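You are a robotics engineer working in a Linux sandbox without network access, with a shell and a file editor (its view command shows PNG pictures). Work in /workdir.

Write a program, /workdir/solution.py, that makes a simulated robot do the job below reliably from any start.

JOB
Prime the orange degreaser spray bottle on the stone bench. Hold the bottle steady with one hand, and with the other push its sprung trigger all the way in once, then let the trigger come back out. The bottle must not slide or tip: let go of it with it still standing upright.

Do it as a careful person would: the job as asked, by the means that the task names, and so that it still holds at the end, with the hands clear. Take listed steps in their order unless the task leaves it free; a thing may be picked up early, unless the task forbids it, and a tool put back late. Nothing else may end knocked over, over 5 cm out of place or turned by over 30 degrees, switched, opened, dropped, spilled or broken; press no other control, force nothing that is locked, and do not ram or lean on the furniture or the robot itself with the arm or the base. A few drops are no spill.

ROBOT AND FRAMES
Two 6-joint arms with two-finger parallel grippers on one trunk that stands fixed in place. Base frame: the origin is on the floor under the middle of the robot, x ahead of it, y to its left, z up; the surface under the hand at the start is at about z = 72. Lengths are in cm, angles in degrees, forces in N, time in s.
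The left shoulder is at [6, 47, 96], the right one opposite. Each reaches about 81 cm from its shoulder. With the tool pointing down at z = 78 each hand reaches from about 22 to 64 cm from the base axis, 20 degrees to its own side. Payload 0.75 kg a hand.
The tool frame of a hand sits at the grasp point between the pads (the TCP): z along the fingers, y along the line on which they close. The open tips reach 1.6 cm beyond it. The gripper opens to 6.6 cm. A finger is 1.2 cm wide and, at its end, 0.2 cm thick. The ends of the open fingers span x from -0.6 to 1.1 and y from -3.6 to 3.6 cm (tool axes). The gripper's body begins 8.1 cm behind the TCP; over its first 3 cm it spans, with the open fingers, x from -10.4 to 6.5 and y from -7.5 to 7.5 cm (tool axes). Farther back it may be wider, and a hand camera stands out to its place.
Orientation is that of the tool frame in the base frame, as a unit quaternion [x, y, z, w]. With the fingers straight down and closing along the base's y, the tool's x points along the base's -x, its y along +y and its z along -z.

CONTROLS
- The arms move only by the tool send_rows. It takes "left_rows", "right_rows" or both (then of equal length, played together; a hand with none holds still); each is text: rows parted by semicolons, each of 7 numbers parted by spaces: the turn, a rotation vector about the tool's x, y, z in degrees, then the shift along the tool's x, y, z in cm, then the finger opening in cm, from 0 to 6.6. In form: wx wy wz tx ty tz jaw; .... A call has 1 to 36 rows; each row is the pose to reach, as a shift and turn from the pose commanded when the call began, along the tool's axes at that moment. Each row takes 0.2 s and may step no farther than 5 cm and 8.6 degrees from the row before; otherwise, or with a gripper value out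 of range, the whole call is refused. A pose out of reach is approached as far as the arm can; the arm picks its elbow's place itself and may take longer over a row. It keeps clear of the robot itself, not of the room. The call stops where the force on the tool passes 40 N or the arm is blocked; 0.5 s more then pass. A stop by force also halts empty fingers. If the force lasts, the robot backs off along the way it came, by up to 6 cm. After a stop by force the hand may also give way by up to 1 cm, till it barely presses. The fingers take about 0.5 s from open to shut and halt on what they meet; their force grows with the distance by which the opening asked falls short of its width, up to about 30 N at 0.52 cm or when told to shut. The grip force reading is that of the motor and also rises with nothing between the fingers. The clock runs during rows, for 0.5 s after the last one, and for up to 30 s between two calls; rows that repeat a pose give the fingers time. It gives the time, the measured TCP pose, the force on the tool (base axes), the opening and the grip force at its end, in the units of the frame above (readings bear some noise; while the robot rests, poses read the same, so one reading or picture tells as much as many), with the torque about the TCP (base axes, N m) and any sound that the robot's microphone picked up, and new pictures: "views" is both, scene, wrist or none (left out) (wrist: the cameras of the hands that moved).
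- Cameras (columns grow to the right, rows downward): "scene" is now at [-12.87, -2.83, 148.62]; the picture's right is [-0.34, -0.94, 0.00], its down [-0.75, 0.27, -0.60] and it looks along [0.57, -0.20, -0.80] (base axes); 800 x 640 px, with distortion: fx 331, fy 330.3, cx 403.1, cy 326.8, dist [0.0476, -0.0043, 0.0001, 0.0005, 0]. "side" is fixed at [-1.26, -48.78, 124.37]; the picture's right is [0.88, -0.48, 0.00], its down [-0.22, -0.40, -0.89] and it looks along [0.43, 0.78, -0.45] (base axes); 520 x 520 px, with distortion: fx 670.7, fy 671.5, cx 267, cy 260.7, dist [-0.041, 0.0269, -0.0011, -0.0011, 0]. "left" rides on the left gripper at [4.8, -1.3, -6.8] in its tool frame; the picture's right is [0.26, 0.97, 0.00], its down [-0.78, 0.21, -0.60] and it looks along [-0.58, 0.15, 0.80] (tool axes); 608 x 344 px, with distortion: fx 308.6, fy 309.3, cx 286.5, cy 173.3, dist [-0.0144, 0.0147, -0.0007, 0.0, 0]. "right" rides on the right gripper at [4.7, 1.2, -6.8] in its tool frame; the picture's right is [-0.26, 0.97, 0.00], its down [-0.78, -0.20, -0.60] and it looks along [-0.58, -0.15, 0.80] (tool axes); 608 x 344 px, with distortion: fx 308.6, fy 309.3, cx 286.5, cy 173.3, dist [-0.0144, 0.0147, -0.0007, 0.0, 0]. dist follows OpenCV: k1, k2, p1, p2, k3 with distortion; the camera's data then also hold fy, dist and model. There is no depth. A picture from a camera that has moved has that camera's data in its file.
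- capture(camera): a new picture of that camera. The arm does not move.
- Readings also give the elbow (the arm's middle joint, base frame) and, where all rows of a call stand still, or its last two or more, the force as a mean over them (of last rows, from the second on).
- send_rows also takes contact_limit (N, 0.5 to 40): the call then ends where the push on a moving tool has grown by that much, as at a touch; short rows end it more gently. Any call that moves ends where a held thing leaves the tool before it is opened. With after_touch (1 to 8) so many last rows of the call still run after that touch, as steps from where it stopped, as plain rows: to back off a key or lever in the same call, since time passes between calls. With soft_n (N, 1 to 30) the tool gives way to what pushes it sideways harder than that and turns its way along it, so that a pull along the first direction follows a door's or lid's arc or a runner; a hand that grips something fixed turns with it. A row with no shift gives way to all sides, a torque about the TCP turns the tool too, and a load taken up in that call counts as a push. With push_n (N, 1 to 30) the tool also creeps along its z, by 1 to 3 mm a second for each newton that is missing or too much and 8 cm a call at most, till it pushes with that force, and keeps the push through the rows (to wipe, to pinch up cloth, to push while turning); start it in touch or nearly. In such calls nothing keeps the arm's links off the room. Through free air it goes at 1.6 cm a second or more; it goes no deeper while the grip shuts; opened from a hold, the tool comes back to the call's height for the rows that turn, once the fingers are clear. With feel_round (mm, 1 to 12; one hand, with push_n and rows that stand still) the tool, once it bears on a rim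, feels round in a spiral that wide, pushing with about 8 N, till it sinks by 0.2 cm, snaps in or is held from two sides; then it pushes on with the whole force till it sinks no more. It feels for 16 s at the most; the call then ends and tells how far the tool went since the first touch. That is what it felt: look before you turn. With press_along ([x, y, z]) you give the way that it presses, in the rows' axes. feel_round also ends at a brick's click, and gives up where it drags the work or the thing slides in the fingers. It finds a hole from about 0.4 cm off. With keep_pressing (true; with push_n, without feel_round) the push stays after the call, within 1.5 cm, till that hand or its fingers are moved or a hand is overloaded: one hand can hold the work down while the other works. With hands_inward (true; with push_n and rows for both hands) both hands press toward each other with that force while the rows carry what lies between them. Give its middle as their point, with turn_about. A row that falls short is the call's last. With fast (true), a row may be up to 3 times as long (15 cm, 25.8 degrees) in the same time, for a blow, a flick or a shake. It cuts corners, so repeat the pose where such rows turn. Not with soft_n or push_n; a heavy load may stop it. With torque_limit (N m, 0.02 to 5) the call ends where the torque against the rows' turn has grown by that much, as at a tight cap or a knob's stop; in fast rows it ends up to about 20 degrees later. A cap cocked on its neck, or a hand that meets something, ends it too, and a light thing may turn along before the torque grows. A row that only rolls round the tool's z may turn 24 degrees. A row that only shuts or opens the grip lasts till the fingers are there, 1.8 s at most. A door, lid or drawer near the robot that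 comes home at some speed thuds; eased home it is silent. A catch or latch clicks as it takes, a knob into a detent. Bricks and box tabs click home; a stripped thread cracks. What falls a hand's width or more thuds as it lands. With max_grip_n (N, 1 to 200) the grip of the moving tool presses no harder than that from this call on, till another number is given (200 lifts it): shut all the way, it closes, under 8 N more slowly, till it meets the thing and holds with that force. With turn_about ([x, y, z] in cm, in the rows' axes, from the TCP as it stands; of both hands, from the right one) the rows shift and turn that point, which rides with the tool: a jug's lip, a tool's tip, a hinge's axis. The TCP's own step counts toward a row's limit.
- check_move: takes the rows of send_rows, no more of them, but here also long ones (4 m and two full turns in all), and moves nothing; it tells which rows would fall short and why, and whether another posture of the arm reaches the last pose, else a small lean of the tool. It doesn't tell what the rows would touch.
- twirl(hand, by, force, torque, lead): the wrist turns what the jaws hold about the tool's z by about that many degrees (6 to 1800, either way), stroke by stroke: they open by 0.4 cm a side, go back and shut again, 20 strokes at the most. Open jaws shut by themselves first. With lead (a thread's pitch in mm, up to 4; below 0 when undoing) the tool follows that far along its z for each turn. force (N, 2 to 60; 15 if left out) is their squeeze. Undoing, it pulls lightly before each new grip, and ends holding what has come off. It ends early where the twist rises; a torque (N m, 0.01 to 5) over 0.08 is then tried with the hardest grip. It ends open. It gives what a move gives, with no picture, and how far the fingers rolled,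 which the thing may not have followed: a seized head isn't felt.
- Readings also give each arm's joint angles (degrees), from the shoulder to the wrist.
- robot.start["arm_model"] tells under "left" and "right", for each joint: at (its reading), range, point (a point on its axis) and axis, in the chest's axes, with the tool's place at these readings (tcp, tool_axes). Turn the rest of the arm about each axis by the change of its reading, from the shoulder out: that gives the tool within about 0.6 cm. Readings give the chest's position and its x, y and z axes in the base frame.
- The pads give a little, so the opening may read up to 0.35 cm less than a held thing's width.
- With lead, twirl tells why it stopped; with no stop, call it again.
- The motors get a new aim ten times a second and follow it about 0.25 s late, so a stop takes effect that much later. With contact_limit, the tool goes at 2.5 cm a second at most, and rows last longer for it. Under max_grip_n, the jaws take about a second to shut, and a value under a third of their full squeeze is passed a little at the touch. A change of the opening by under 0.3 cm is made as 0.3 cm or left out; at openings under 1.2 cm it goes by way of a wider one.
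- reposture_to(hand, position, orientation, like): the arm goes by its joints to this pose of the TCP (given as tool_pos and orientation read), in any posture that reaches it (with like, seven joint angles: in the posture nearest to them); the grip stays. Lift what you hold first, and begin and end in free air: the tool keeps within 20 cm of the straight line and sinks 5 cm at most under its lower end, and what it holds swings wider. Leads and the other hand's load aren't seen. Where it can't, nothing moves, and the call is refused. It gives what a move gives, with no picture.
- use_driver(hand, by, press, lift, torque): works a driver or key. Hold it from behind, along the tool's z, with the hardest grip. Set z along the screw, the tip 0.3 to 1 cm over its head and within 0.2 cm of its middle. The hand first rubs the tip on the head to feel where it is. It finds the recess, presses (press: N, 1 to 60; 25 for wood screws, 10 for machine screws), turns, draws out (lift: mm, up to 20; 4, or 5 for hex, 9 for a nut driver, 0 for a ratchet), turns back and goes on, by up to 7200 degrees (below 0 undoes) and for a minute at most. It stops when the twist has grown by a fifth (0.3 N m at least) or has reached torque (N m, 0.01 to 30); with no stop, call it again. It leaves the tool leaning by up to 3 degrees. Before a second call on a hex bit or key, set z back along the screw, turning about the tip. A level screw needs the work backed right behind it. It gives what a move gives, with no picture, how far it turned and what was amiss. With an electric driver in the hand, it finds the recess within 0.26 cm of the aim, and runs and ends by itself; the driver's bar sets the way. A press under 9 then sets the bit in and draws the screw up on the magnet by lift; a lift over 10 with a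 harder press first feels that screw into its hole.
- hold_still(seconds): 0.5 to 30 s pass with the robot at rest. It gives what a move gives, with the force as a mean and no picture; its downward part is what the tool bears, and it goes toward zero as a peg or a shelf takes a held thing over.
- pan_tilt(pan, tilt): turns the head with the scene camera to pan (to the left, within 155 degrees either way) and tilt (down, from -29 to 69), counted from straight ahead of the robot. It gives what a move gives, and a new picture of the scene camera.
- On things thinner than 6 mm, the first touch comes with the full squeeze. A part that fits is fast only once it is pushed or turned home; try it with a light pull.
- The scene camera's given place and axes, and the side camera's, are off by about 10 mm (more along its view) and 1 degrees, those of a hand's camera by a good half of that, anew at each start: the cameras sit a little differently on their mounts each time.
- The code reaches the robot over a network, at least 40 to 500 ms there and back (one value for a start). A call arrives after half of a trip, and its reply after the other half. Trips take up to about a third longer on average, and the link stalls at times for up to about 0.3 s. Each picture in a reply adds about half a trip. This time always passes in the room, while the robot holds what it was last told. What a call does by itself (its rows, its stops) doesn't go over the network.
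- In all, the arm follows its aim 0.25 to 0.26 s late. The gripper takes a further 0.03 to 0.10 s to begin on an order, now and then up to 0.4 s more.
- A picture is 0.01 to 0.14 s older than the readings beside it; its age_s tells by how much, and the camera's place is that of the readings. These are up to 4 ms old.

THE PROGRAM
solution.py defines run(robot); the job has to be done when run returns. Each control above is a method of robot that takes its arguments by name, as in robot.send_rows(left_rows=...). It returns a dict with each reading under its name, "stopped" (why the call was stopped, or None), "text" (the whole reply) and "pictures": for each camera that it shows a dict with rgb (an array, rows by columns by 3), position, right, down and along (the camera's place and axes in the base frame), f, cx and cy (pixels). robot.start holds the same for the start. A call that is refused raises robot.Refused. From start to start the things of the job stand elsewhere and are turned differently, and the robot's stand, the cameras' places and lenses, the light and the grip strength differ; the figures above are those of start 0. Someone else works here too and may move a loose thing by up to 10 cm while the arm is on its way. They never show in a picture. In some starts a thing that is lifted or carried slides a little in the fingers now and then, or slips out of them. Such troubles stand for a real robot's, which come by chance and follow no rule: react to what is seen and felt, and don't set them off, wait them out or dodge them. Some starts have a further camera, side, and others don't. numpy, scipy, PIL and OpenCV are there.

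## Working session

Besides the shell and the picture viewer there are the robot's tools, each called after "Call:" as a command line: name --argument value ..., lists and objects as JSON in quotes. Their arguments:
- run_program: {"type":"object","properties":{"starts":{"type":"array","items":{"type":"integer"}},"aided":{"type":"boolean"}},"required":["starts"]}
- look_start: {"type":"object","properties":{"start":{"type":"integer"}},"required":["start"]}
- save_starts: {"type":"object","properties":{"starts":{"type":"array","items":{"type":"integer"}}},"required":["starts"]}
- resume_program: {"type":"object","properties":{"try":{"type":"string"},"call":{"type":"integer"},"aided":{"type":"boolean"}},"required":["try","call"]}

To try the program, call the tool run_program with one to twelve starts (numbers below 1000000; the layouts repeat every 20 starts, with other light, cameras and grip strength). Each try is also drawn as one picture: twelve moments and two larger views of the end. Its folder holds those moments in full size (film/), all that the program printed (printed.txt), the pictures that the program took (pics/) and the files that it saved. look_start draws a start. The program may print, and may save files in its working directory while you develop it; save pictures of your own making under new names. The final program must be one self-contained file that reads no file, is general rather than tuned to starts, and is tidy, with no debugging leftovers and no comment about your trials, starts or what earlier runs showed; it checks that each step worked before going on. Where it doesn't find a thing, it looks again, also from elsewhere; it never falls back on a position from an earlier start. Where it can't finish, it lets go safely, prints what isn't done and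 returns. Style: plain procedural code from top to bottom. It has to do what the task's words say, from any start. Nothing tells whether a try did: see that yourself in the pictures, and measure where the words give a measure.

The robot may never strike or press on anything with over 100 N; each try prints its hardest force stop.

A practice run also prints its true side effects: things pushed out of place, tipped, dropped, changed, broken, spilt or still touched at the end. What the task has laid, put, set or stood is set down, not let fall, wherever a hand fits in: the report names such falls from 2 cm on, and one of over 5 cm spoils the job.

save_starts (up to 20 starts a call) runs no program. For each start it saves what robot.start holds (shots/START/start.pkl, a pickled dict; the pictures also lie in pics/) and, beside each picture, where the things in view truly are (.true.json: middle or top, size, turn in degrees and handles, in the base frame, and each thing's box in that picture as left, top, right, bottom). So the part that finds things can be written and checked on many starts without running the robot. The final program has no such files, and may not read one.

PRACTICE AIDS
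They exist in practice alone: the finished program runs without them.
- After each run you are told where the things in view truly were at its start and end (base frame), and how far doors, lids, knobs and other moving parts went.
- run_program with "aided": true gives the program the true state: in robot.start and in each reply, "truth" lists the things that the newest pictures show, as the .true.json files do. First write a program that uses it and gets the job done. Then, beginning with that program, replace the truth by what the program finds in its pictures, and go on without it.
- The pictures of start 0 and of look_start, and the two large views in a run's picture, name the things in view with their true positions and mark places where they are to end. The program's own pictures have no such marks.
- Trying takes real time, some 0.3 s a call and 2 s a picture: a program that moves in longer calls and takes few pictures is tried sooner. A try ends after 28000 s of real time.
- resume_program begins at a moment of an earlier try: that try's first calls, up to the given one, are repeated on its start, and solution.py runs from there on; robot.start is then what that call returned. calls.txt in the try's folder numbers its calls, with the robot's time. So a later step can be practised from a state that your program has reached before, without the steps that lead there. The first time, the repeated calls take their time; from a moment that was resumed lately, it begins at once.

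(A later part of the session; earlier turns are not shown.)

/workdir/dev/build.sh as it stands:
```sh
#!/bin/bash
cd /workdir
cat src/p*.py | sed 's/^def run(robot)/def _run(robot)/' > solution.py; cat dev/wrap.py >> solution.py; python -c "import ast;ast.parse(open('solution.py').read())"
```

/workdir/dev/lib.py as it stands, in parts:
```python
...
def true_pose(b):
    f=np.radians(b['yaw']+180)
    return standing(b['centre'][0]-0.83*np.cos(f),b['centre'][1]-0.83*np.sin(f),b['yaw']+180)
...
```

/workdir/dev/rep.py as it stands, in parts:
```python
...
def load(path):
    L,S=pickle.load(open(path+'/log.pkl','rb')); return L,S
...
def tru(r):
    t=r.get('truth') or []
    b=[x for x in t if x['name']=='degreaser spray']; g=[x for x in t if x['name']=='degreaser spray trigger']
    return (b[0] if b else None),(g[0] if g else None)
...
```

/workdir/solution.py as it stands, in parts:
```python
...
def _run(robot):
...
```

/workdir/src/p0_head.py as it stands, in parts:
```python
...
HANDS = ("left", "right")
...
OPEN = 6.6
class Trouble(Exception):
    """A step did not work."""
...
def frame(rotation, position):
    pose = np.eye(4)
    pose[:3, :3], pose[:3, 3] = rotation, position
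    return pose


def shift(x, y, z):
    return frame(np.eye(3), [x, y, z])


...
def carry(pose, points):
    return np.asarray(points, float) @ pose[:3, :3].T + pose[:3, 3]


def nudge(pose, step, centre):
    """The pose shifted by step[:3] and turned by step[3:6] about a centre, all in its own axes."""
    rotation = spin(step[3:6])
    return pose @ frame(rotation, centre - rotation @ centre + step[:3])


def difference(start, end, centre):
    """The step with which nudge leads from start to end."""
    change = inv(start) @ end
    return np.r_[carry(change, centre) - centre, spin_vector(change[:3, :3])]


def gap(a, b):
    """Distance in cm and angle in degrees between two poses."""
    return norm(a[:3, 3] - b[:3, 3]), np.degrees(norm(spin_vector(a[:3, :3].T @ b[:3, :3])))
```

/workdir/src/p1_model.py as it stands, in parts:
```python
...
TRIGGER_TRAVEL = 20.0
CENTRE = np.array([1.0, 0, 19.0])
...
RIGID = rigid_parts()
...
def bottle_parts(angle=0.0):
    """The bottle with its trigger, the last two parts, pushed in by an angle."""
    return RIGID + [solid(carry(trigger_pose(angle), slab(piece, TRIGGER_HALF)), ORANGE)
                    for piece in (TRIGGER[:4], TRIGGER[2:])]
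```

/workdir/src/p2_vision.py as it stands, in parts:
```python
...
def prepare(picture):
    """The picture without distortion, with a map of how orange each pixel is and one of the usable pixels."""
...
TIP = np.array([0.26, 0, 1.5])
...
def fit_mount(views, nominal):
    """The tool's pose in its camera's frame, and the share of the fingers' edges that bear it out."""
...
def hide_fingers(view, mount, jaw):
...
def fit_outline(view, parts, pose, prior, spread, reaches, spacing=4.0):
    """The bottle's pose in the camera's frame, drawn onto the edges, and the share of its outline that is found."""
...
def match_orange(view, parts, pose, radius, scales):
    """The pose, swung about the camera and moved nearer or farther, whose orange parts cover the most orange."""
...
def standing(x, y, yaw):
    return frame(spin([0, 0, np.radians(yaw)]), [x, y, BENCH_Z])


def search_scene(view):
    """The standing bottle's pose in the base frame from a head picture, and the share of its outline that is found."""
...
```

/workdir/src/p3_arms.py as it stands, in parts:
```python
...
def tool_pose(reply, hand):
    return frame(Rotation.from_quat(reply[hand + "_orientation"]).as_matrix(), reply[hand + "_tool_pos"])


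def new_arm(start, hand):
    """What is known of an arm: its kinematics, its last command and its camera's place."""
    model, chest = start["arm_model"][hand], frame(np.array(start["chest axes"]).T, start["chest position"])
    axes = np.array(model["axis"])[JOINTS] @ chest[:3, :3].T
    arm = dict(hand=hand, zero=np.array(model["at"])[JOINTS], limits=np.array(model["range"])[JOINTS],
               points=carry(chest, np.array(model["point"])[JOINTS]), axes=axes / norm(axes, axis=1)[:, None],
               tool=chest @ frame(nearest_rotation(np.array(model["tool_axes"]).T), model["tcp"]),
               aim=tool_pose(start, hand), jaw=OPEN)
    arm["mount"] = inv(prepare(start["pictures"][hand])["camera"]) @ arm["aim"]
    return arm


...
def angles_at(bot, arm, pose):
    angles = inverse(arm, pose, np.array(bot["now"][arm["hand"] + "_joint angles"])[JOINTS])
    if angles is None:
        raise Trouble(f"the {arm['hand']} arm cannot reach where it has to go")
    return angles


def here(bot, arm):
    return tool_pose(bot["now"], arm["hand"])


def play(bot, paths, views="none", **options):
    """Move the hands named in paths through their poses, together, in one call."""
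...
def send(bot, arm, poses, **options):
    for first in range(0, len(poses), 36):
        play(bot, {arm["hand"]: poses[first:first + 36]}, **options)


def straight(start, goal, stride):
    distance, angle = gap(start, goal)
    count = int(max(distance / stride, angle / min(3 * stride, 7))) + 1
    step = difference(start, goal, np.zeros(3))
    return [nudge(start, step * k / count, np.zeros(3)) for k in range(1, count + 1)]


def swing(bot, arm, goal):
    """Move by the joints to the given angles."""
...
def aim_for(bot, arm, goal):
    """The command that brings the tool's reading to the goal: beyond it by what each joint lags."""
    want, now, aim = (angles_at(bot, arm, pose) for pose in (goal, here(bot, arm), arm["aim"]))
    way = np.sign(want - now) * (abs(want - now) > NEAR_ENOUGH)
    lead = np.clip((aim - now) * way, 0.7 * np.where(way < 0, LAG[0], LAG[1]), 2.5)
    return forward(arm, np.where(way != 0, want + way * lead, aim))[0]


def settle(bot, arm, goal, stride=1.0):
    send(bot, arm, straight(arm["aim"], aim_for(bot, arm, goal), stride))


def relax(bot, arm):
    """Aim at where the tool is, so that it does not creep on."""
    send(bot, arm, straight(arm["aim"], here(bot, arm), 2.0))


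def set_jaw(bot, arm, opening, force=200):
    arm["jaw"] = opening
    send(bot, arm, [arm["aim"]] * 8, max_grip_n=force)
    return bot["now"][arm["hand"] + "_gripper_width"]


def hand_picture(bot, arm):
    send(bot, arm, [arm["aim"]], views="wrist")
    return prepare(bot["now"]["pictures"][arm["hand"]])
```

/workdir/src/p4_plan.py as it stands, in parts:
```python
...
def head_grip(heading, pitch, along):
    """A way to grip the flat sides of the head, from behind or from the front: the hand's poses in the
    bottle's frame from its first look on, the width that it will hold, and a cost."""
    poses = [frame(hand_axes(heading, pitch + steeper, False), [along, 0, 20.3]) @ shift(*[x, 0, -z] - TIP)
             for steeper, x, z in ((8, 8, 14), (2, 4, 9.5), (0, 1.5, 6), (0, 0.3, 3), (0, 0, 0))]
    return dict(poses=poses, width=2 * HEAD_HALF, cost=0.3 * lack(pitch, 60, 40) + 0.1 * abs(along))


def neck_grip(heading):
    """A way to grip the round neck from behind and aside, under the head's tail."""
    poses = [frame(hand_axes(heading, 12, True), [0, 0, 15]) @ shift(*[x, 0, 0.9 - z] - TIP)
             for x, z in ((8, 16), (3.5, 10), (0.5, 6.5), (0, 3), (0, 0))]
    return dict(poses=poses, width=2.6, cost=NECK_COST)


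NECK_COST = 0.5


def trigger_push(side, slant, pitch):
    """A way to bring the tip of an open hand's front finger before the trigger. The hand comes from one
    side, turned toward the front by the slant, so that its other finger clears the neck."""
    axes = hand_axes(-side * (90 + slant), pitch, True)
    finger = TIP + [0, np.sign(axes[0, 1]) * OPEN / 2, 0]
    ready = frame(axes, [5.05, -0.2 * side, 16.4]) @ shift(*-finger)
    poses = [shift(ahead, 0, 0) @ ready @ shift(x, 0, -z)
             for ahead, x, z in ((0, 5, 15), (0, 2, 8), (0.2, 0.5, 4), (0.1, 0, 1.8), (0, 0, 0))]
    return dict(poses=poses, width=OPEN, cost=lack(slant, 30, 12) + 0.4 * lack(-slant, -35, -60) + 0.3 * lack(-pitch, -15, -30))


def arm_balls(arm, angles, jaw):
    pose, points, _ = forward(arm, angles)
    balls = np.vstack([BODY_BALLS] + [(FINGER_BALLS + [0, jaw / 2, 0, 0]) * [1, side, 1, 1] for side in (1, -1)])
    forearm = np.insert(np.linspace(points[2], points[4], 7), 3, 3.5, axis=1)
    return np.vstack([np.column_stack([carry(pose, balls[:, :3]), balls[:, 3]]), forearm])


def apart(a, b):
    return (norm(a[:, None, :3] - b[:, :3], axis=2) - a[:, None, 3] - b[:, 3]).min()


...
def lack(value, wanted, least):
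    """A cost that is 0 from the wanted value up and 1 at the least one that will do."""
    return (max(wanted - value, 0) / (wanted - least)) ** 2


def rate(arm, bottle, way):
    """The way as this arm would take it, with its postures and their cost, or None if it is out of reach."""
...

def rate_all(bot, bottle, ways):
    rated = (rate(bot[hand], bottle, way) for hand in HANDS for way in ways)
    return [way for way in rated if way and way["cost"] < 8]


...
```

```bash
cd /workdir && python - <<'EOF'
import re
p=open('src/p4_plan.py').read()
p=p.replace('cost=NECK_COST)\n\n\nNECK_COST = 0.5\n','cost=0.5)\n')
i=p.index('def rate_all')
p=p[:i]+'''def rate_all(arms, bottle, ways):
    rated = (rate(arm, bottle, way) for arm in arms for way in ways)
    return [way for way in rated if way and way["cost"] < 8]


def make_plan(arms, bottle, grips):
    """The best of the rated grips together with a push by the other hand."""
    ways = [trigger_push(*way) for way in itertools.product((1, -1), (12, 20, 30, 40, 50, 60), (10, 20, 30))]
    least, plan = np.inf, None
    for grip, push in itertools.product(grips, rate_all(arms, bottle, ways)):
        if grip["arm"] is not push["arm"] and grip["cost"] + push["cost"] < least:
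            room = min(apart(grip["balls"][-1], balls) for balls in push["balls"])
            cost = grip["cost"] + push["cost"] + lack(room, 3.5, 1.5)
            if room > 0.5 and cost < least:
                least, plan = cost, (grip, push)
    if plan is None:
        raise Trouble("the two hands cannot both reach the bottle")
    return plan
'''
p=p.replace('''def trigger_push(''','''def all_grips():
    return ([head_grip(*way) for way in itertools.product((0, 180), (40, 50, 60, 70), (-1.5, 0, 1.5))]
            + [neck_grip(heading) for heading in (-50, -35, 35, 50)])


def trigger_push(''')
open('src/p4_plan.py','w').write(p)
EOF
cat > src/p5_task.py <<'EOF'
# ---------------------------------------------------------------- looking

def park(bot, arm):
    """Lift a hand above the bottle's height and take it out to its side."""
    x, y, z = arm["aim"][:3, 3]
    raised = frame(arm["aim"][:3, :3], [x, y, max(z, 102)])
    aside = frame(raised[:3, :3], [28, 40 if arm["hand"] == "left" else -40, 108])
    send(bot, arm, straight(arm["aim"], raised, 2) + straight(raised, aside, 3))
    arm["park"] = angles_at(bot, arm, aside)


def calibrate(bot, arm):
    """Find how the hand's camera sits, from its fingers against several backgrounds."""
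    views, parked = [prepare(bot["robot"].start["pictures"][arm["hand"]])], arm["aim"]
    for ahead in (0, 6, 12):
        send(bot, arm, straight(arm["aim"], shift(ahead, 0, 0) @ parked, 2))
        views.append(hand_picture(bot, arm))
        mount, share = fit_mount(views, arm["mount"])
        if share > 0.6:
            arm["mount"] = mount
            return
    raise Trouble(f"the {arm['hand']} camera does not show its fingers clearly")


def find_bottle(bot):
    for pan, tilt in ((0, 58), (25, 55), (-25, 55), (0, 45)):
        bot["now"] = bot["robot"].pan_tilt(pan=pan, tilt=tilt)
        bottle, share = search_scene(prepare(bot["now"]["pictures"]["scene"]))
        if share > 0.65:
            return bottle
    raise Trouble("no standing bottle is to be seen")


def track(view, parts, expected, first):
    """The bottle's pose in a hand camera's frame, searched widely at the first look and nearby after it."""
    start, spread = expected, [0.5] * 3 + [0.015] * 3
    if first:
        start, spread = match_orange(view, parts, expected, 140, (0.75, 0.87, 1, 1.13, 1.27)), [2, 2, 2, 0.06, 0.06, 0.08]
    return max((fit_outline(view, parts, start, start, spread, reaches)
                for reaches in ((24, 18, 12, 8, 6, 4, 3, 2, 2), (10, 8, 6, 4, 3, 2, 2))), key=lambda fit: fit[1])


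def sight(bot, arm, first=False, trigger=0.0):
    """Renew the arm's estimate of the bottle's pose; returns the picture and the pose in its camera's frame."""
    for _ in range(2):
        view = hand_picture(bot, arm)
        hide_fingers(view, arm["mount"], bot["now"][arm["hand"] + "_gripper_width"])
        to_camera = arm["mount"] @ inv(here(bot, arm))
        pose, share = track(view, bottle_parts(trigger), to_camera @ arm["bottle"], first)
        jump = difference(to_camera @ arm["bottle"], pose, CENTRE)
        if share > 0.5 and norm(jump[:3]) < (6.5 if first else 1.8) and norm(jump[3:]) < np.radians(15):
            arm["bottle"] = inv(to_camera) @ pose
            return view, pose
    raise Trouble(f"the {arm['hand']} camera does not show the bottle where it was")


def read_trigger(bot, arm, last):
    """How many degrees the trigger is in."""
    view, pose = sight(bot, arm, trigger=last)
    angle, _ = fit_trigger(view, pose, np.arange(-3, 25.0))
    pose, _ = fit_outline(view, bottle_parts(angle), pose, pose, [0.3] * 3 + [0.015] * 3, (6, 4, 3, 2, 2))
    angle, share = fit_trigger(view, pose, angle + np.arange(-1.5, 1.6, 0.25))
    if share < 0.35:
        raise Trouble("the trigger is not to be made out")
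    return angle


# ---------------------------------------------------------------- coming and going

def come_in(bot, way, bottle, slack):
    """Lead a hand along its way by its camera, till its fingertips are within the slack along the tool's axes."""
    arm = way["arm"]
    arm["bottle"] = bottle
    swing(bot, arm, way["postures"][0])
    sight(bot, arm, first=True)
    for pose, near in zip(way["poses"], (2.5, 0.9, 0.5, 0.3, slack)):
        for _ in range(5):
            if (abs(difference(arm["bottle"] @ pose, here(bot, arm), TIP)[:3]) < near).all():
                break
            arm["trail"].append(here(bot, arm))
            settle(bot, arm, arm["bottle"] @ pose)
            sight(bot, arm)
        if (abs(difference(arm["bottle"] @ pose, here(bot, arm), TIP)[:3]) > np.add(near, 0.3)).any():
            raise Trouble(f"the {arm['hand']} hand does not get to its place")
    relax(bot, arm)


def withdraw(bot, arm):
    """Open a hand and take it back the way it came, to its parking place."""
    if arm["jaw"] < OPEN:
        relax(bot, arm)
        set_jaw(bot, arm, OPEN)
    while arm["trail"]:
        pose = arm["trail"].pop()
        if gap(here(bot, arm), pose)[0] > 1:
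            settle(bot, arm, pose)
    swing(bot, arm, arm["park"])


# ---------------------------------------------------------------- the job

def take_hold(bot):
    """Find the bottle and grip it; returns the grip, the push that goes with it and both poses of the bottle."""
    arms = [bot[hand] for hand in HANDS]
    seen = find_bottle(bot)
    grip, _ = make_plan(arms, seen, rate_all(arms, seen, all_grips()))
    arm = grip["arm"]
    come_in(bot, grip, seen, [0.3, 0.15, 0.3])
    sight(bot, arm)
    set_jaw(bot, arm, 0, 5)
    if abs(set_jaw(bot, arm, 0) - grip["width"]) > 0.4:
        raise Trouble("the fingers have not closed on the bottle as they should")
    send(bot, arm, straight(arm["aim"], shift(0, 0, -0.8) @ here(bot, arm), 0.3))
    sight(bot, arm)
    x, y, _ = carry(arm["bottle"], [0, 0, 18])
    felt = standing(x, y, np.degrees(np.arctan2(arm["bottle"][1, 0], arm["bottle"][0, 0])))
    grip["balls"] = [arm_balls(arm, angles_at(bot, arm, here(bot, arm)), grip["width"])]
    return (*make_plan(arms, felt, [grip]), seen, felt)


def lean(bot, holder, keep):
    """The holder's next aim: part of its lean so far, and more against the way it has been pushed."""
    offset = holder["aim"][:3, 3] - holder["rest aim"][:3, 3]
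    if norm(bot["now"][holder["hand"] + "_wrist_force"]) < 30 or keep < 1:
        offset = keep * offset + (holder["rest"] - here(bot, holder))[:3, 3] * [1, 1, 0]
    return shift(*offset) @ holder["rest aim"]


def push_in(bot, holder, push):
    """Push the trigger step by step till it is seen at its stop."""
    pusher, ready = push["arm"], push["poses"][-1]
    angles = [read_trigger(bot, pusher, 0)]
    for _ in range(30):
        tip = carry(inv(pusher["bottle"]) @ here(bot, pusher), TIP) - carry(ready, TIP)
        if tip[0] < -2.8:
            break
        goal = pusher["bottle"] @ shift(tip[0] - (0.3 if angles[-1] < 16 else 0.2), *tip[1:] * 0.5) @ ready
        play(bot, {pusher["hand"]: straight(pusher["aim"], aim_for(bot, pusher, goal), 9)[-1:],
                   holder["hand"]: [lean(bot, holder, 1)]})
        angles.append(read_trigger(bot, pusher, angles[-1]))
        bot["deepest"] = max(bot["deepest"], angles[-1])
        if min(angles[-2:]) > TRIGGER_TRAVEL - 0.6 or min(angles[-4:]) > TRIGGER_TRAVEL - 2:
            return
    raise Trouble("the trigger does not go all the way in")


def let_out(bot, holder, pusher, start):
    """Draw the finger back to where it began, while the holder gives up its lean."""
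    pressed = pusher["aim"]
    step = difference(pressed, start, np.zeros(3))
    for k in range(1, 7):
        play(bot, {pusher["hand"]: [nudge(pressed, step * k / 6, np.zeros(3))] * 2,
                   holder["hand"]: [lean(bot, holder, (6 - k) / (7 - k))] * 2})


def work_trigger(bot, holder, push, bottle):
    pusher = push["arm"]
    come_in(bot, push, bottle, 0.2)
    start = pusher["bottle"] @ shift(0.5, 0, 0) @ push["poses"][-1]
    holder["rest"], holder["rest aim"] = here(bot, holder), holder["aim"]
    try:
        push_in(bot, holder, push)
    finally:
        let_out(bot, holder, pusher, start)
    bot["out again"] = read_trigger(bot, pusher, 0) < 2.5


def run(robot):
    bot = dict(robot=robot, now=robot.start, deepest=0, **{hand: new_arm(robot.start, hand) for hand in HANDS})
    for hand in HANDS:
        park(bot, bot[hand])
        calibrate(bot, bot[hand])
    for attempt in range(4):
        try:
            grip, push, seen, felt = take_hold(bot)
            break
        except Trouble as trouble:
            print(trouble)
            for hand in HANDS:
                withdraw(bot, bot[hand])
    try:
        work_trigger(bot, grip["arm"], push, felt)
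    except Trouble as trouble:
        print(trouble)
    withdraw(bot, push["arm"])
    withdraw(bot, grip["arm"])
    print(bot["deepest"], bot.get("out again"), np.round(gap(seen, find_bottle(bot)), 1))
EOF
sed -i 's/aim=tool_pose(start, hand), jaw=OPEN)/aim=tool_pose(start, hand), jaw=OPEN, trail=[])/' src/p3_arms.py
cat > dev/wrap.py <<'EOF'

# ======== development logging
import pickle, traceback, sys
_LOG=[]; _SEEN=[]
class _Spy:
    def __init__(s,r): s._r=r; s.start=r.start; s.Refused=r.Refused
    def __getattr__(s,name):
        f=getattr(s._r,name)
        def call(**kw):
            st=[x.name for x in traceback.extract_stack()[:-1]]; st=st[st.index('_run')+1:] if '_run' in st else st[-3:]
            r=f(**kw)
            _LOG.append(('>'.join(x for x in st if x[0]!='_'),name,kw,{k:(v if k!='pictures' else {c:dict(p,rgb=cv2.imencode('.png',p['rgb'])[1]) for c,p in v.items()}) for k,v in r.items()}))
            return r
        return call
_track,_fit_trigger=track,fit_trigger
def track(view,parts,expected,first):
    pose,share=_track(view,parts,expected,first); arm=sys._getframe(1).f_locals['arm']
    _SEEN.append(dict(call=len(_LOG),hand=arm['hand'],pose=pose,share=share,expected=expected,mount=arm['mount'],extra=None,parts=parts[len(RIGID):],first=first))
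    return pose,share
def fit_trigger(view,pose,angles):
    a,s=_fit_trigger(view,pose,angles); _SEEN[-1].update(extra=np.array([a,s]),parts=bottle_parts(a)[len(RIGID):]); return a,s
def run(robot):
    s=robot.start
    _LOG.append(('','start',{},{k:(v if k!='pictures' else {c:dict(p,rgb=cv2.imencode('.png',p['rgb'])[1]) for c,p in v.items()}) for k,v in s.items()}))
    try: _run(_Spy(robot))
    except Exception: print(traceback.format_exc()[-900:])
    pickle.dump((_LOG,_SEEN),open('log.pkl','wb'))
EOF
dev/build.sh; df -h /workdir | tail -1; du -sh runs
```

```text
/dev/vda        252G  2.0G   80G   3% /
268M	runs
```

Call:
run_program --starts '[6,2,0,16]' --aided true

```text
start 6: the program ran to its end; ended at 124 s after 82 calls; force stops 0; side effects: none; picture: runs/007_start6/film.png
truly, at the start (base frame, cm): degreaser spray middle [37.4, 2.1, 83.2], turned 47.0 degrees; degreaser spray trigger middle [35.3, -0.2, 90.0], turned to -0.0 degrees (shut 0.0, open 20.0); cover bolt middle [45.0, 20.4, 72.4], turned -26.0 degrees; cover bolt middle [47.0, 27.4, 72.4], turned 51.0 degrees; flywheel nut middle [52.5, 23.5, 72.5], turned -70.0 degrees; bent holding rod middle [53.9, 15.6, 72.3], turned -152.0 degrees; flat screwdriver middle [54.8, 1.0, 73.1], turned -24.0 degrees; puller bolt middle [65.5, 12.5, 77.9], turned to 0.0 degrees (shut 0.0, open 1440.0); pliers middle [51.7, -11.8, 72.8], turned 160.0 degrees; puller spindle middle [65.5, 12.5, 75.6], slid to 0.0 (shut 0.0, open 0.6); small ring spanner middle [54.9, -8.2, 72.4], turned 157.0 degrees; flywheel puller middle [65.5, 12.5, 74.0], turned -90.0 degrees; long ring spanner middle [57.7, -6.8, 72.4], turned 156.0 degrees; magneto cover middle [61.0, 39.3, 74.6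], turned -104.0 degrees; short t-spanner middle [63.2, 6.4, 73.0], turned -117.0 degrees; long t-spanner middle [62.5, 4.2, 72.7], turned -115.0 degrees
truly, at the end (base frame, cm): degreaser spray middle [37.6, 1.9, 83.2], turned 47.0 degrees; degreaser spray trigger middle [35.5, -0.3, 90.0], turned to -0.0 degrees (shut 0.0, open 20.0); cover bolt middle [45.6, 53.9, 72.4], turned -9.0 degrees; cover bolt middle [47.0, 27.4, 72.4], turned 51.0 degrees; cover bolt middle [45.0, 20.4, 72.4], turned -26.0 degrees; cover bolt middle [50.0, 56.8, 72.4], turned -49.0 degrees
truly, parts that move: degreaser spray trigger turns from 0 (shut) to 20 (open) degrees: -0 at the start, -0 to 20 on the way, -0 at the end; puller bolt turns from 0 (shut) to 1440 (open) degrees: 0 at the start, 0 to 0 on the way, 0 at the end; puller spindle slides from 0 (shut) to 6 (open) mm: 0 at the start, 0 to 0 on the way, 0 at the end
20.75 True [0.2 0.3]

start 2: the program ran to its end; ended at 128 s after 88 calls; force stops 0; side effects: none; picture: runs/007_start2/film.png
truly, at the start (base frame, cm): degreaser spray middle [46.7, 8.9, 83.2], turned -78.0 degrees; degreaser spray trigger middle [46.1, 11.9, 90.0], turned to -0.0 degrees (shut 0.0, open 20.0); cover bolt middle [55.0, 30.4, 72.4], turned -26.0 degrees; cover bolt middle [57.0, 37.4, 72.4], turned 51.0 degrees; flywheel nut middle [62.5, 33.5, 72.5], turned -70.0 degrees; bent holding rod middle [63.9, 25.6, 72.3], turned -152.0 degrees; magneto cover middle [71.0, 49.3, 74.6], turned -104.0 degrees; puller bolt middle [75.5, 22.5, 77.9], turned to 0.0 degrees (shut 0.0, open 1440.0); puller spindle middle [75.5, 22.5, 75.6], slid to 0.0 (shut 0.0, open 0.6); flat screwdriver middle [64.8, 11.0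, 73.1], turned -24.0 degrees; flywheel puller middle [75.5, 22.5, 74.0], turned -90.0 degrees; cover bolt middle [55.6, 63.9, 72.4], turned -9.0 degrees; cover bolt middle [79.4, 37.1, 72.4], turned 91.0 degrees; pliers middle [61.7, -1.8, 72.8], turned 160.0 degrees; short t-spanner middle [73.2, 16.4, 73.0], turned -117.0 degrees; oil plug bolt middle [90.6, 35.9, 103.6], turned -90.0 degrees
truly, at the end (base frame, cm): degreaser spray middle [46.5, 9.3, 83.2], turned -78.0 degrees; degreaser spray trigger middle [45.8, 12.3, 90.0], turned to -0.0 degrees (shut 0.0, open 20.0)
truly, parts that move: degreaser spray trigger turns from 0 (shut) to 20 (open) degrees: -0 at the start, -0 to 20 on the way, -0 at the end; puller bolt turns from 0 (shut) to 1440 (open) degrees: 0 at the start, 0 to 0 on the way, 0 at the end; puller spindle slides from 0 (shut) to 6 (open) mm: 0 at the start, 0 to 0 on the way, 0 at the end
20.25 True [0.4 2. ]

start 0: the program ran to its end; ended at 145 s after 96 calls; force stops 0; side effects: none; picture: runs/007_start0/film.png
truly, at the start (base frame, cm): degreaser spray middle [35.0, -2.3, 83.2], turned 165.0 degrees; degreaser spray trigger middle [38.0, -3.1, 90.0], turned to -0.0 degrees (shut 0.0, open 20.0); cover bolt middle [45.0, 20.4, 72.4], turned -26.0 degrees; pliers middle [51.7, -11.8, 72.8], turned 160.0 degrees; flat screwdriver middle [54.8, 1.0, 73.1], turned -24.0 degrees; bent holding rod middle [53.9, 15.6, 72.3], turned -152.0 degrees; cover bolt middle [47.0, 27.4, 72.4], turned 51.0 degrees; small ring spanner middle [54.8, -8.3, 72.4], turned 157.0 degrees; flywheel nut middle [52.5, 23.5, 72.5], turned -70.0 degrees; long ring spanner middle [57.7, -6.8, 72.4], turned 156.0 degrees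; puller bolt middle [65.5, 12.5, 77.9], turned to 0.0 degrees (shut 0.0, open 1440.0); puller spindle middle [65.5, 12.5, 75.6], slid to 0.0 (shut 0.0, open 0.6); flywheel puller middle [65.5, 12.5, 74.0], turned -90.0 degrees; short t-spanner middle [63.2, 6.4, 73.0], turned -117.0 degrees; long t-spanner middle [62.5, 4.1, 72.7], turned -115.0 degrees
truly, at the end (base frame, cm): degreaser spray middle [34.9, -2.8, 83.2], turned 165.0 degrees; degreaser spray trigger middle [37.9, -3.6, 90.0], turned to -0.0 degrees (shut 0.0, open 20.0); cover bolt middle [45.6, 53.9, 72.4], turned -9.0 degrees; cover bolt middle [47.0, 27.4, 72.4], turned 51.0 degrees; cover bolt middle [45.0, 20.4, 72.4], turned -26.0 degrees; cover bolt middle [50.0, 56.8, 72.4], turned -49.0 degrees
truly, parts that move: degreaser spray trigger turns from 0 (shut) to 20 (open) degrees: -0 at the start, -0 to 20 on the way, -0 at the end; puller bolt turns from 0 (shut) to 1440 (open) degrees: 0 at the start, 0 to 0 on the way, 0 at the end; puller spindle slides from 0 (shut) to 6 (open) mm: 0 at the start, 0 to 0 on the way, 0 at the end
20.25 True [0.4 0.3]

start 16: the program ran to its end; ended at 131 s after 93 calls; force stops 1, the hardest at 40 N; side effects: none; picture: runs/007_start16/film.png
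truly, at the start (base frame, cm): degreaser spray middle [33.2, -15.2, 83.2], turned -78.0 degrees; degreaser spray trigger middle [32.6, -12.2, 90.0], turned to -0.0 degrees (shut 0.0, open 20.0); flat screwdriver middle [54.8, 1.0, 73.1], turned -24.0 degrees; pliers middle [51.7, -11.8, 72.8], turned 160.0 degrees; small ring spanner middle [54.9, -8.2, 72.4], turned 157.0 degrees; cover bolt middle [45.0, 20.4, 72.4], turned -26.0 degrees; long ring spanner middle [57.7, -6.8, 72.4], turned 156.0 degrees; bent holding rod middle [53.9, 15.6, 72.3], turned -152.0 degrees; cover bolt middle [47.0, 27.4, 72.4], turned 51.0 degrees; flywheel nut middle [52.5, 23.5, 72.5], turned -70.0 degrees; short t-spanner middle [63.2, 6.4, 73.0], turned -117.0 degrees; puller bolt middle [65.5, 12.5, 77.9], turned to 0.0 degrees (shut 0.0, open 1440.0); long t-spanner middle [62.5, 4.2, 72.7], turned -115.0 degrees; puller spindle middle [65.5, 12.5, 75.6], slid to 0.0 (shut 0.0, open 0.6); flywheel puller middle [65.5, 12.5, 74.0], turned -90.0 degrees
truly, at the end (base frame, cm): degreaser spray middle [33.2, -14.4, 83.2], turned -78.0 degrees; degreaser spray trigger middle [32.6, -11.4, 90.0], turned to -0.0 degrees (shut 0.0, open 20.0); cover bolt middle [45.6, 53.9, 72.4], turned -9.0 degrees; cover bolt middle [47.0, 27.4, 72.4], turned 51.0 degrees; cover bolt middle [45.0, 20.4, 72.4], turned -26.0 degrees
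truly, parts that move: degreaser spray trigger turns from 0 (shut) to 20 (open) degrees: -0 at the start, -0 to 16.1 on the way, -0 at the end; puller bolt turns from 0 (shut) to 1440 (open) degrees: 0 at the start, 0 to 0 on the way, 0 at the end; puller spindle slides from 0 (shut) to 6 (open) mm: 0 at the start, 0 to 0 on the way, 0 at the end
a move of the left and right hand fell short: stopped in row 1 (left hand): the force on the tool passed its limit at 40 N (the readings are from after the stop); the commanded pose is now the measured one
16.25 None [0.8 1.6]
```

```bash
cd /workdir/dev && cat > t11.py <<'EOF'
from t10 import *
for run in sys.argv[1:]:
  for path in sorted(glob.glob('/workdir/runs/'+run+'*')):
    L,S=load(path); print(path); byc={s['call']-1:s for s in S}
    st=dict(L[0][3]); aims={h:tool_pose(st,h) for h in HANDS}; B=None
    ph=[s['hand'] for s in S if s['extra'] is not None]
    if not ph: continue
    h=ph[0]; o=[x for x in HANDS if x!=h][0]; on=False
    for i,(stk,name,kw,r) in enumerate(L):
        for x in HANDS:
            if x+'_rows' in kw:
                v=np.array(kw[x+'_rows'].split(';')[-1].split(),float); aims[x]=tool_pose(r,x) if r['stopped'] else nudge(aims[x],np.r_[v[3:6],np.radians(v[:3])],np.zeros(3))
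        b,g=tru(r)
        if 'set_jaw' in stk and B is None: B=true_pose(lastb); R=B[:3,:3]; c0=np.array(lastb['centre'])
        if b: lastb=b
        isx=i in byc and byc[i]['extra'] is not None
        if isx and not on: on=True; rest=np.array(r[o+'_tool_pos'])
        if isx or 'let_out' in stk:
            f=lambda v,n=1:'['+' '.join('%5.*f'%(n,x) for x in v)+']'
            line=[i,'P F',f(r[h+'_wrist_force']@R,0),'lead',f((aims[h][:3,3]-r[h+'_tool_pos'])@R),'H F',f(r[o+'_wrist_force']@R,0),'lead',f((aims[o][:3,3]-r[o+'_tool_pos'])@R),'mv',f((r[o+'_tool_pos']-rest)@R,2)]
            if isx:
                s=byc[i]; T=inv(s['pose'])@s['mount']; fy=np.sign(T[0,1])*3.3
                line+=['tip',f(carry(T,TIP+[0,fy,0]),2),'q%.2f'%s['share'],f(s['extra'],2),g and g['now'],b and (f((b['centre']-c0)@R),b['tilt'])]
            print(*line)
EOF
python t11.py 007_start16 007_start6
```

```text
/workdir/runs/007_start16
35 P F [   13     7     4] lead [  0.0  -0.0  -0.0] H F [   -1    -1    10] lead [ -0.1   0.2  -0.8] mv [ 0.00  0.00  0.00] tip [ 4.99  0.27 16.38] q0.79 [ 0.00  0.96] -0.0 ('[  0.1  -0.1   0.1]', 0)
37 P F [   20    10     5] lead [ -0.1   0.1  -0.5] H F [   -0    -1     9] lead [ -0.1   0.2  -0.8] mv [ 0.00  0.00  0.00] tip [ 4.72  0.33 16.50] q0.79 [ 0.00  0.96] -0.0 ('[  0.1  -0.1   0.0]', 0)
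39 P F [   23    12     4] lead [ -0.2   0.2  -0.2] H F [   -2    -1    11] lead [ -0.0   0.2  -0.8] mv [-0.04 -0.01 -0.01] tip [ 4.60  0.19 16.13] q0.78 [ 0.00  0.95] -0.0 ('[  0.1  -0.1   0.0]', 0)
41 P F [   25    11     4] lead [ -0.4   0.3  -0.0] H F [   -4     0    11] lead [  0.0   0.2  -0.8] mv [-0.05 -0.01 -0.01] tip [ 4.54  0.19 15.97] q0.74 [ 0.50  0.92] 0.9 ('[  0.1  -0.1   0.0]', 0)
43 P F [   28    11     3] lead [ -0.4   0.4   0.0] H F [   -5     3    12] lead [  0.1   0.2  -0.8] mv [-0.07  0.00  0.00] tip [ 4.32  0.35 16.24] q0.58 [ 4.50  0.84] 5.2 ('[  0.1  -0.1   0.0]', 0)
45 P F [   28    13     4] lead [ -0.4   0.5   0.0] H F [   -5     4    10] lead [  0.2   0.2  -0.8] mv [-0.08 -0.00  0.00] tip [ 4.29  0.34 16.02] q0.76 [ 5.25  0.90] 5.0 ('[  0.1  -0.1   0.0]', 0)
47 P F [   -8   -10    -4] lead [ -0.4   0.3   1.3] H F [   -7     6     9] lead [  0.3   0.2  -0.8] mv [-0.08 -0.00  0.00] tip [ 4.13  0.60 15.53] q0.76 [ 5.25  0.90] 6.0 ('[  0.1  -0.1   0.0]', 0)
49 P F [   20     6    -4] lead [ -0.8   0.1   2.0] H F [   -8     3    12] lead [  0.4   0.2  -0.8] mv [-0.08 -0.01  0.00] tip [ 3.93  0.60 15.84] q0.57 [ 9.25  0.85] 9.6 ('[  0.1  -0.1   0.1]', 0)
51 P F [   29    15     2] lead [ -0.3   0.1   0.1] H F [   -9     5    14] lead [  0.4   0.3  -0.8] mv [-0.07 -0.04 -0.01] tip [ 3.94  0.19 15.81] q0.77 [ 9.25  0.87] 9.7 ('[  0.1  -0.2   0.1]', 0)
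53 P F [   -6   -10    -3] lead [ -0.4   0.2   1.1] H F [  -10     4    12] lead [  0.5   0.3  -0.8] mv [-0.04 -0.05 -0.01] tip [ 3.76  0.27 15.77] q0.59 [12.25  0.92] 12.2 ('[  0.1  -0.2   0.1]', 1)
55 P F [   31    13     3] lead [ -0.2   0.4   0.3] H F [   -9    -1    15] lead [  0.5   0.4  -0.8] mv [-0.02 -0.06 -0.01] tip [ 3.43  0.29 15.68] q0.55 [16.25  0.89] 16.1 ('[  0.1  -0.2   0.1]', 1)
57 P F [   31    14     1] lead [ -0.4   0.4   0.6] H F [   -8     1    12] lead [  0.5   0.4  -0.8] mv [-0.01 -0.05 -0.01] tip [ 3.45  0.23 15.64] q0.80 [16.00  0.88] 15.2 ('[  0.1  -0.2   0.1]', 0)
59 P F [   -2    -6    -8] lead [ -0.5   0.3   2.1] H F [   -7     1    11] lead [  0.5   0.5  -0.8] mv [ 0.00 -0.03 -0.01] tip [ 3.33  0.37 14.54] q0.52 [ 6.75  0.70] 4.8 ('[  0.1  -0.2   0.1]', 0)
61 P F [  -21   -15   -14] lead [ -0.5   0.3   3.1] H F [   -7     1    10] lead [  0.5   0.5  -0.8] mv [ 0.03 -0.05 -0.01] tip [ 3.17  0.28 14.59] q0.78 [ 7.00  0.92] 7.0 ('[  0.1  -0.2   0.1]', 0)
63 P F [   17     4   -14] lead [ -0.8   0.4   4.3] H F [   -6    -4    14] lead [  0.4   0.5  -0.8] mv [ 0.04 -0.03  0.00] tip [ 3.25  0.33 14.58] q0.73 [ 6.75  0.79] 5.0 ('[  0.1  -0.2   0.1]', 0)
65 P F [  -12   -11   -16] lead [ -0.8   0.3   4.1] H F [   -5    -4    14] lead [  0.4   0.5  -0.8] mv [ 0.06  0.04 -0.01] tip [ 3.14  0.24 14.55] q0.72 [ 7.00  0.91] 7.9 ('[  0.2  -0.1   0.1]', 0)
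67 P F [   30    13     2] lead [ -0.3   0.6   0.5] H F [   -4    -3    13] lead [  0.3   0.4  -0.7] mv [ 0.12  0.07 -0.04] tip [ 3.14  0.24 14.50] q0.69 [ 7.00  0.89] 8.5 ('[  0.3  -0.2   0.0]', 0)
69 P F [   34    16    -4] lead [ -0.6   0.7   2.2] H F [   -3    -4    15] lead [  0.1   0.4  -0.7] mv [ 0.12  0.07 -0.03] tip [ 3.12  0.25 14.50] q0.69 [ 7.00  0.88] 8.5 ('[  0.3  -0.2   0.0]', 0)
71 P F [   14     1   -10] lead [ -1.0   0.7   3.3] H F [   -3    -2    12] lead [  0.1   0.3  -0.7] mv [ 0.06  0.05 -0.03] tip [ 3.12  0.25 14.51] q0.70 [ 7.00  0.89] 8.4 ('[  0.2  -0.1   0.1]', 0)
73 P F [   19     4   -12] lead [ -1.0   0.9   3.9] H F [   -6     2    11] lead [  0.1   0.3  -0.8] mv [-0.02  0.02  0.02] tip [ 3.05  0.20 14.49] q0.60 [ 7.25  0.76] 9.9 ('[  0.4  -0.2   0.1]', 2)
75 P F [  -24   -13    -8] lead [ -0.1  -0.3   1.5] H F [   -4    13    -1] lead [  0.1  -0.1  -0.1] mv [-0.09  0.10  0.06]
76 P F [  -25   -15    -9] lead [ -0.0  -0.3   1.7] H F [   -5    14     0] lead [  0.2  -0.1  -0.3] mv [-0.07  0.07  0.06]
77 P F [  -23   -14    -8] lead [ -0.1  -0.3   1.6] H F [   -5    11     2] lead [  0.1  -0.1  -0.4] mv [-0.01  0.08  0.03]
78 P F [  -23   -12    -8] lead [ -0.1  -0.2   1.7] H F [   -4     7     5] lead [  0.0  -0.1  -0.5] mv [ 0.07  0.04  0.01]
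79 P F [  -22   -13    -9] lead [ -0.0  -0.3   1.6] H F [   -1     0     9] lead [ -0.2   0.0  -0.6] mv [ 0.11 -0.00  0.00]
80 P F [  -21   -11    -8] lead [ -0.1  -0.3   1.5] H F [    3    -7    11] lead [ -0.3   0.2  -0.8] mv [ 0.18 -0.03  0.02]
/workdir/runs/007_start6
37 P F [    2    -0     0] lead [  0.0   0.0  -0.0] H F [   -1    -4     8] lead [ -0.0  -0.1  -0.8] mv [ 0.00  0.00  0.00] tip [ 4.94 -0.07 16.60] q0.78 [ 0.00  0.88] -0.0 ('[  0.1   0.1   0.0]', 0)
39 P F [   16    -3     5] lead [ -0.0  -0.1  -0.5] H F [   -1    -4     6] lead [ -0.0  -0.1  -0.7] mv [ 0.00  0.00 -0.01] tip [ 4.60 -0.13 16.54] q0.76 [ 0.25  0.87] -0.0 ('[  0.1   0.1   0.0]', 0)
41 P F [   20    -1     7] lead [ -0.2  -0.1  -0.5] H F [   -2    -4     7] lead [  0.0  -0.1  -0.7] mv [-0.06  0.01 -0.01] tip [ 4.36 -0.15 16.40] q0.61 [ 3.75  0.86] 3.7 ('[ -0.1   0.1   0.0]', 0)
43 P F [   21    -1     7] lead [ -0.2  -0.1  -0.4] H F [   -3    -6     7] lead [  0.2  -0.2  -0.7] mv [-0.11  0.05 -0.01] tip [ 4.15 -0.13 16.28] q0.62 [ 7.25  0.86] 7.2 ('[ -0.1   0.1   0.1]', 0)
45 P F [   23     2     7] lead [ -0.4  -0.1  -0.3] H F [   -5    -5     7] lead [  0.3  -0.2  -0.8] mv [-0.14  0.06  0.00] tip [ 4.02 -0.15 16.27] q0.63 [ 9.50  0.83] 9.6 ('[ -0.1   0.1   0.1]', 0)
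47 P F [   23    -0     7] lead [ -0.2  -0.2  -0.3] H F [   -7     3     3] lead [  0.5  -0.3  -0.8] mv [-0.19  0.08  0.02] tip [ 3.88 -0.27 16.13] q0.64 [11.50  0.84] 11.5 ('[ -0.1   0.1   0.1]', 1)
49 P F [   21    -0     6] lead [ -0.3   0.1  -0.1] H F [   -8     5     3] lead [  0.7  -0.4  -0.8] mv [-0.18  0.13  0.02] tip [ 3.80 -0.43 15.99] q0.71 [12.00  0.88] 11.4 ('[ -0.1   0.1   0.1]', 1)
51 P F [   23    -3     6] lead [ -0.3   0.3   0.0] H F [   -9     7     2] lead [  0.8  -0.6  -0.8] mv [-0.19  0.16  0.02] tip [ 3.72 -0.41 16.02] q0.68 [13.25  0.87] 12.8 ('[ -0.2   0.2   0.1]', 1)
53 P F [   25    -3     7] lead [ -0.3   0.2  -0.3] H F [   -8     9     2] lead [  1.0  -0.7  -0.8] mv [-0.17  0.12  0.02] tip [ 3.61 -0.39 16.00] q0.63 [14.75  0.74] 14.9 ('[ -0.2   0.2   0.1]', 1)
55 P F [   21    -0     5] lead [ -0.5   0.4  -0.0] H F [   -9    10    -0] lead [  1.2  -0.8  -0.8] mv [-0.17  0.09  0.01] tip [ 3.53 -0.38 15.98] q0.65 [15.50  0.75] 16.1 ('[ -0.2   0.2   0.1]', 1)
57 P F [   26    -2     5] lead [ -0.5   0.3   0.2] H F [  -10    11     1] lead [  1.4  -0.8  -0.8] mv [-0.18  0.03  0.02] tip [ 3.45 -0.36 15.98] q0.61 [17.50  0.77] 17.6 ('[ -0.2   0.2   0.1]', 1)
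59 P F [   26    -2     4] lead [ -0.6   0.4   0.3] H F [  -12     8     2] lead [  1.6  -0.9  -0.8] mv [-0.19  0.06  0.02] tip [ 3.26 -0.37 15.99] q0.62 [20.50  0.67] 20.0 ('[ -0.2   0.2   0.1]', 1)
61 P F [   -6     6    -7] lead [ -0.5   0.3   1.2] H F [  -11     9     1] lead [  1.7  -0.9  -0.8] mv [-0.10  0.00  0.01] tip [ 3.06 -0.55 15.66] q0.69 [20.75  0.72] 20.0 ('[ -0.1   0.1   0.1]', 1)
62 P F [  -11     6   -10] lead [ -0.4   0.3   1.5] H F [   -9    -1     5] lead [  1.4  -0.8  -0.7] mv [-0.04 -0.01 -0.01]
63 P F [  -12     5   -10] lead [ -0.2   0.3   1.4] H F [   -6    -7     5] lead [  1.2  -0.6  -0.7] mv [-0.02 -0.03 -0.01]
64 P F [  -12     5    -9] lead [ -0.1   0.3   1.2] H F [   -3   -12     7] lead [  0.8  -0.4  -0.8] mv [ 0.05 -0.07  0.02]
65 P F [  -16     2   -11] lead [ -0.0   0.3   1.3] H F [   -2   -13     8] lead [  0.4  -0.3  -0.8] mv [ 0.11 -0.02  0.03]
66 P F [  -16     3   -10] lead [  0.0   0.3   1.1] H F [    2   -13     9] lead [  0.0  -0.2  -0.8] mv [ 0.09  0.02  0.02]
67 P F [  -16     2   -10] lead [  0.1   0.3   1.3] H F [    3   -12     8] lead [ -0.1  -0.2  -0.8] mv [-0.01  0.03  0.00]
68 P F [  -16     2   -10] lead [  0.1   0.2   1.3] H F [    2   -11     8] lead [ -0.1  -0.2  -0.8] mv [-0.01  0.03  0.00] tip [ 5.41 -0.71 15.12] q0.74 [ 0.00  0.95] -0.0 ('[  0.0   0.1   0.1]', 1)
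```

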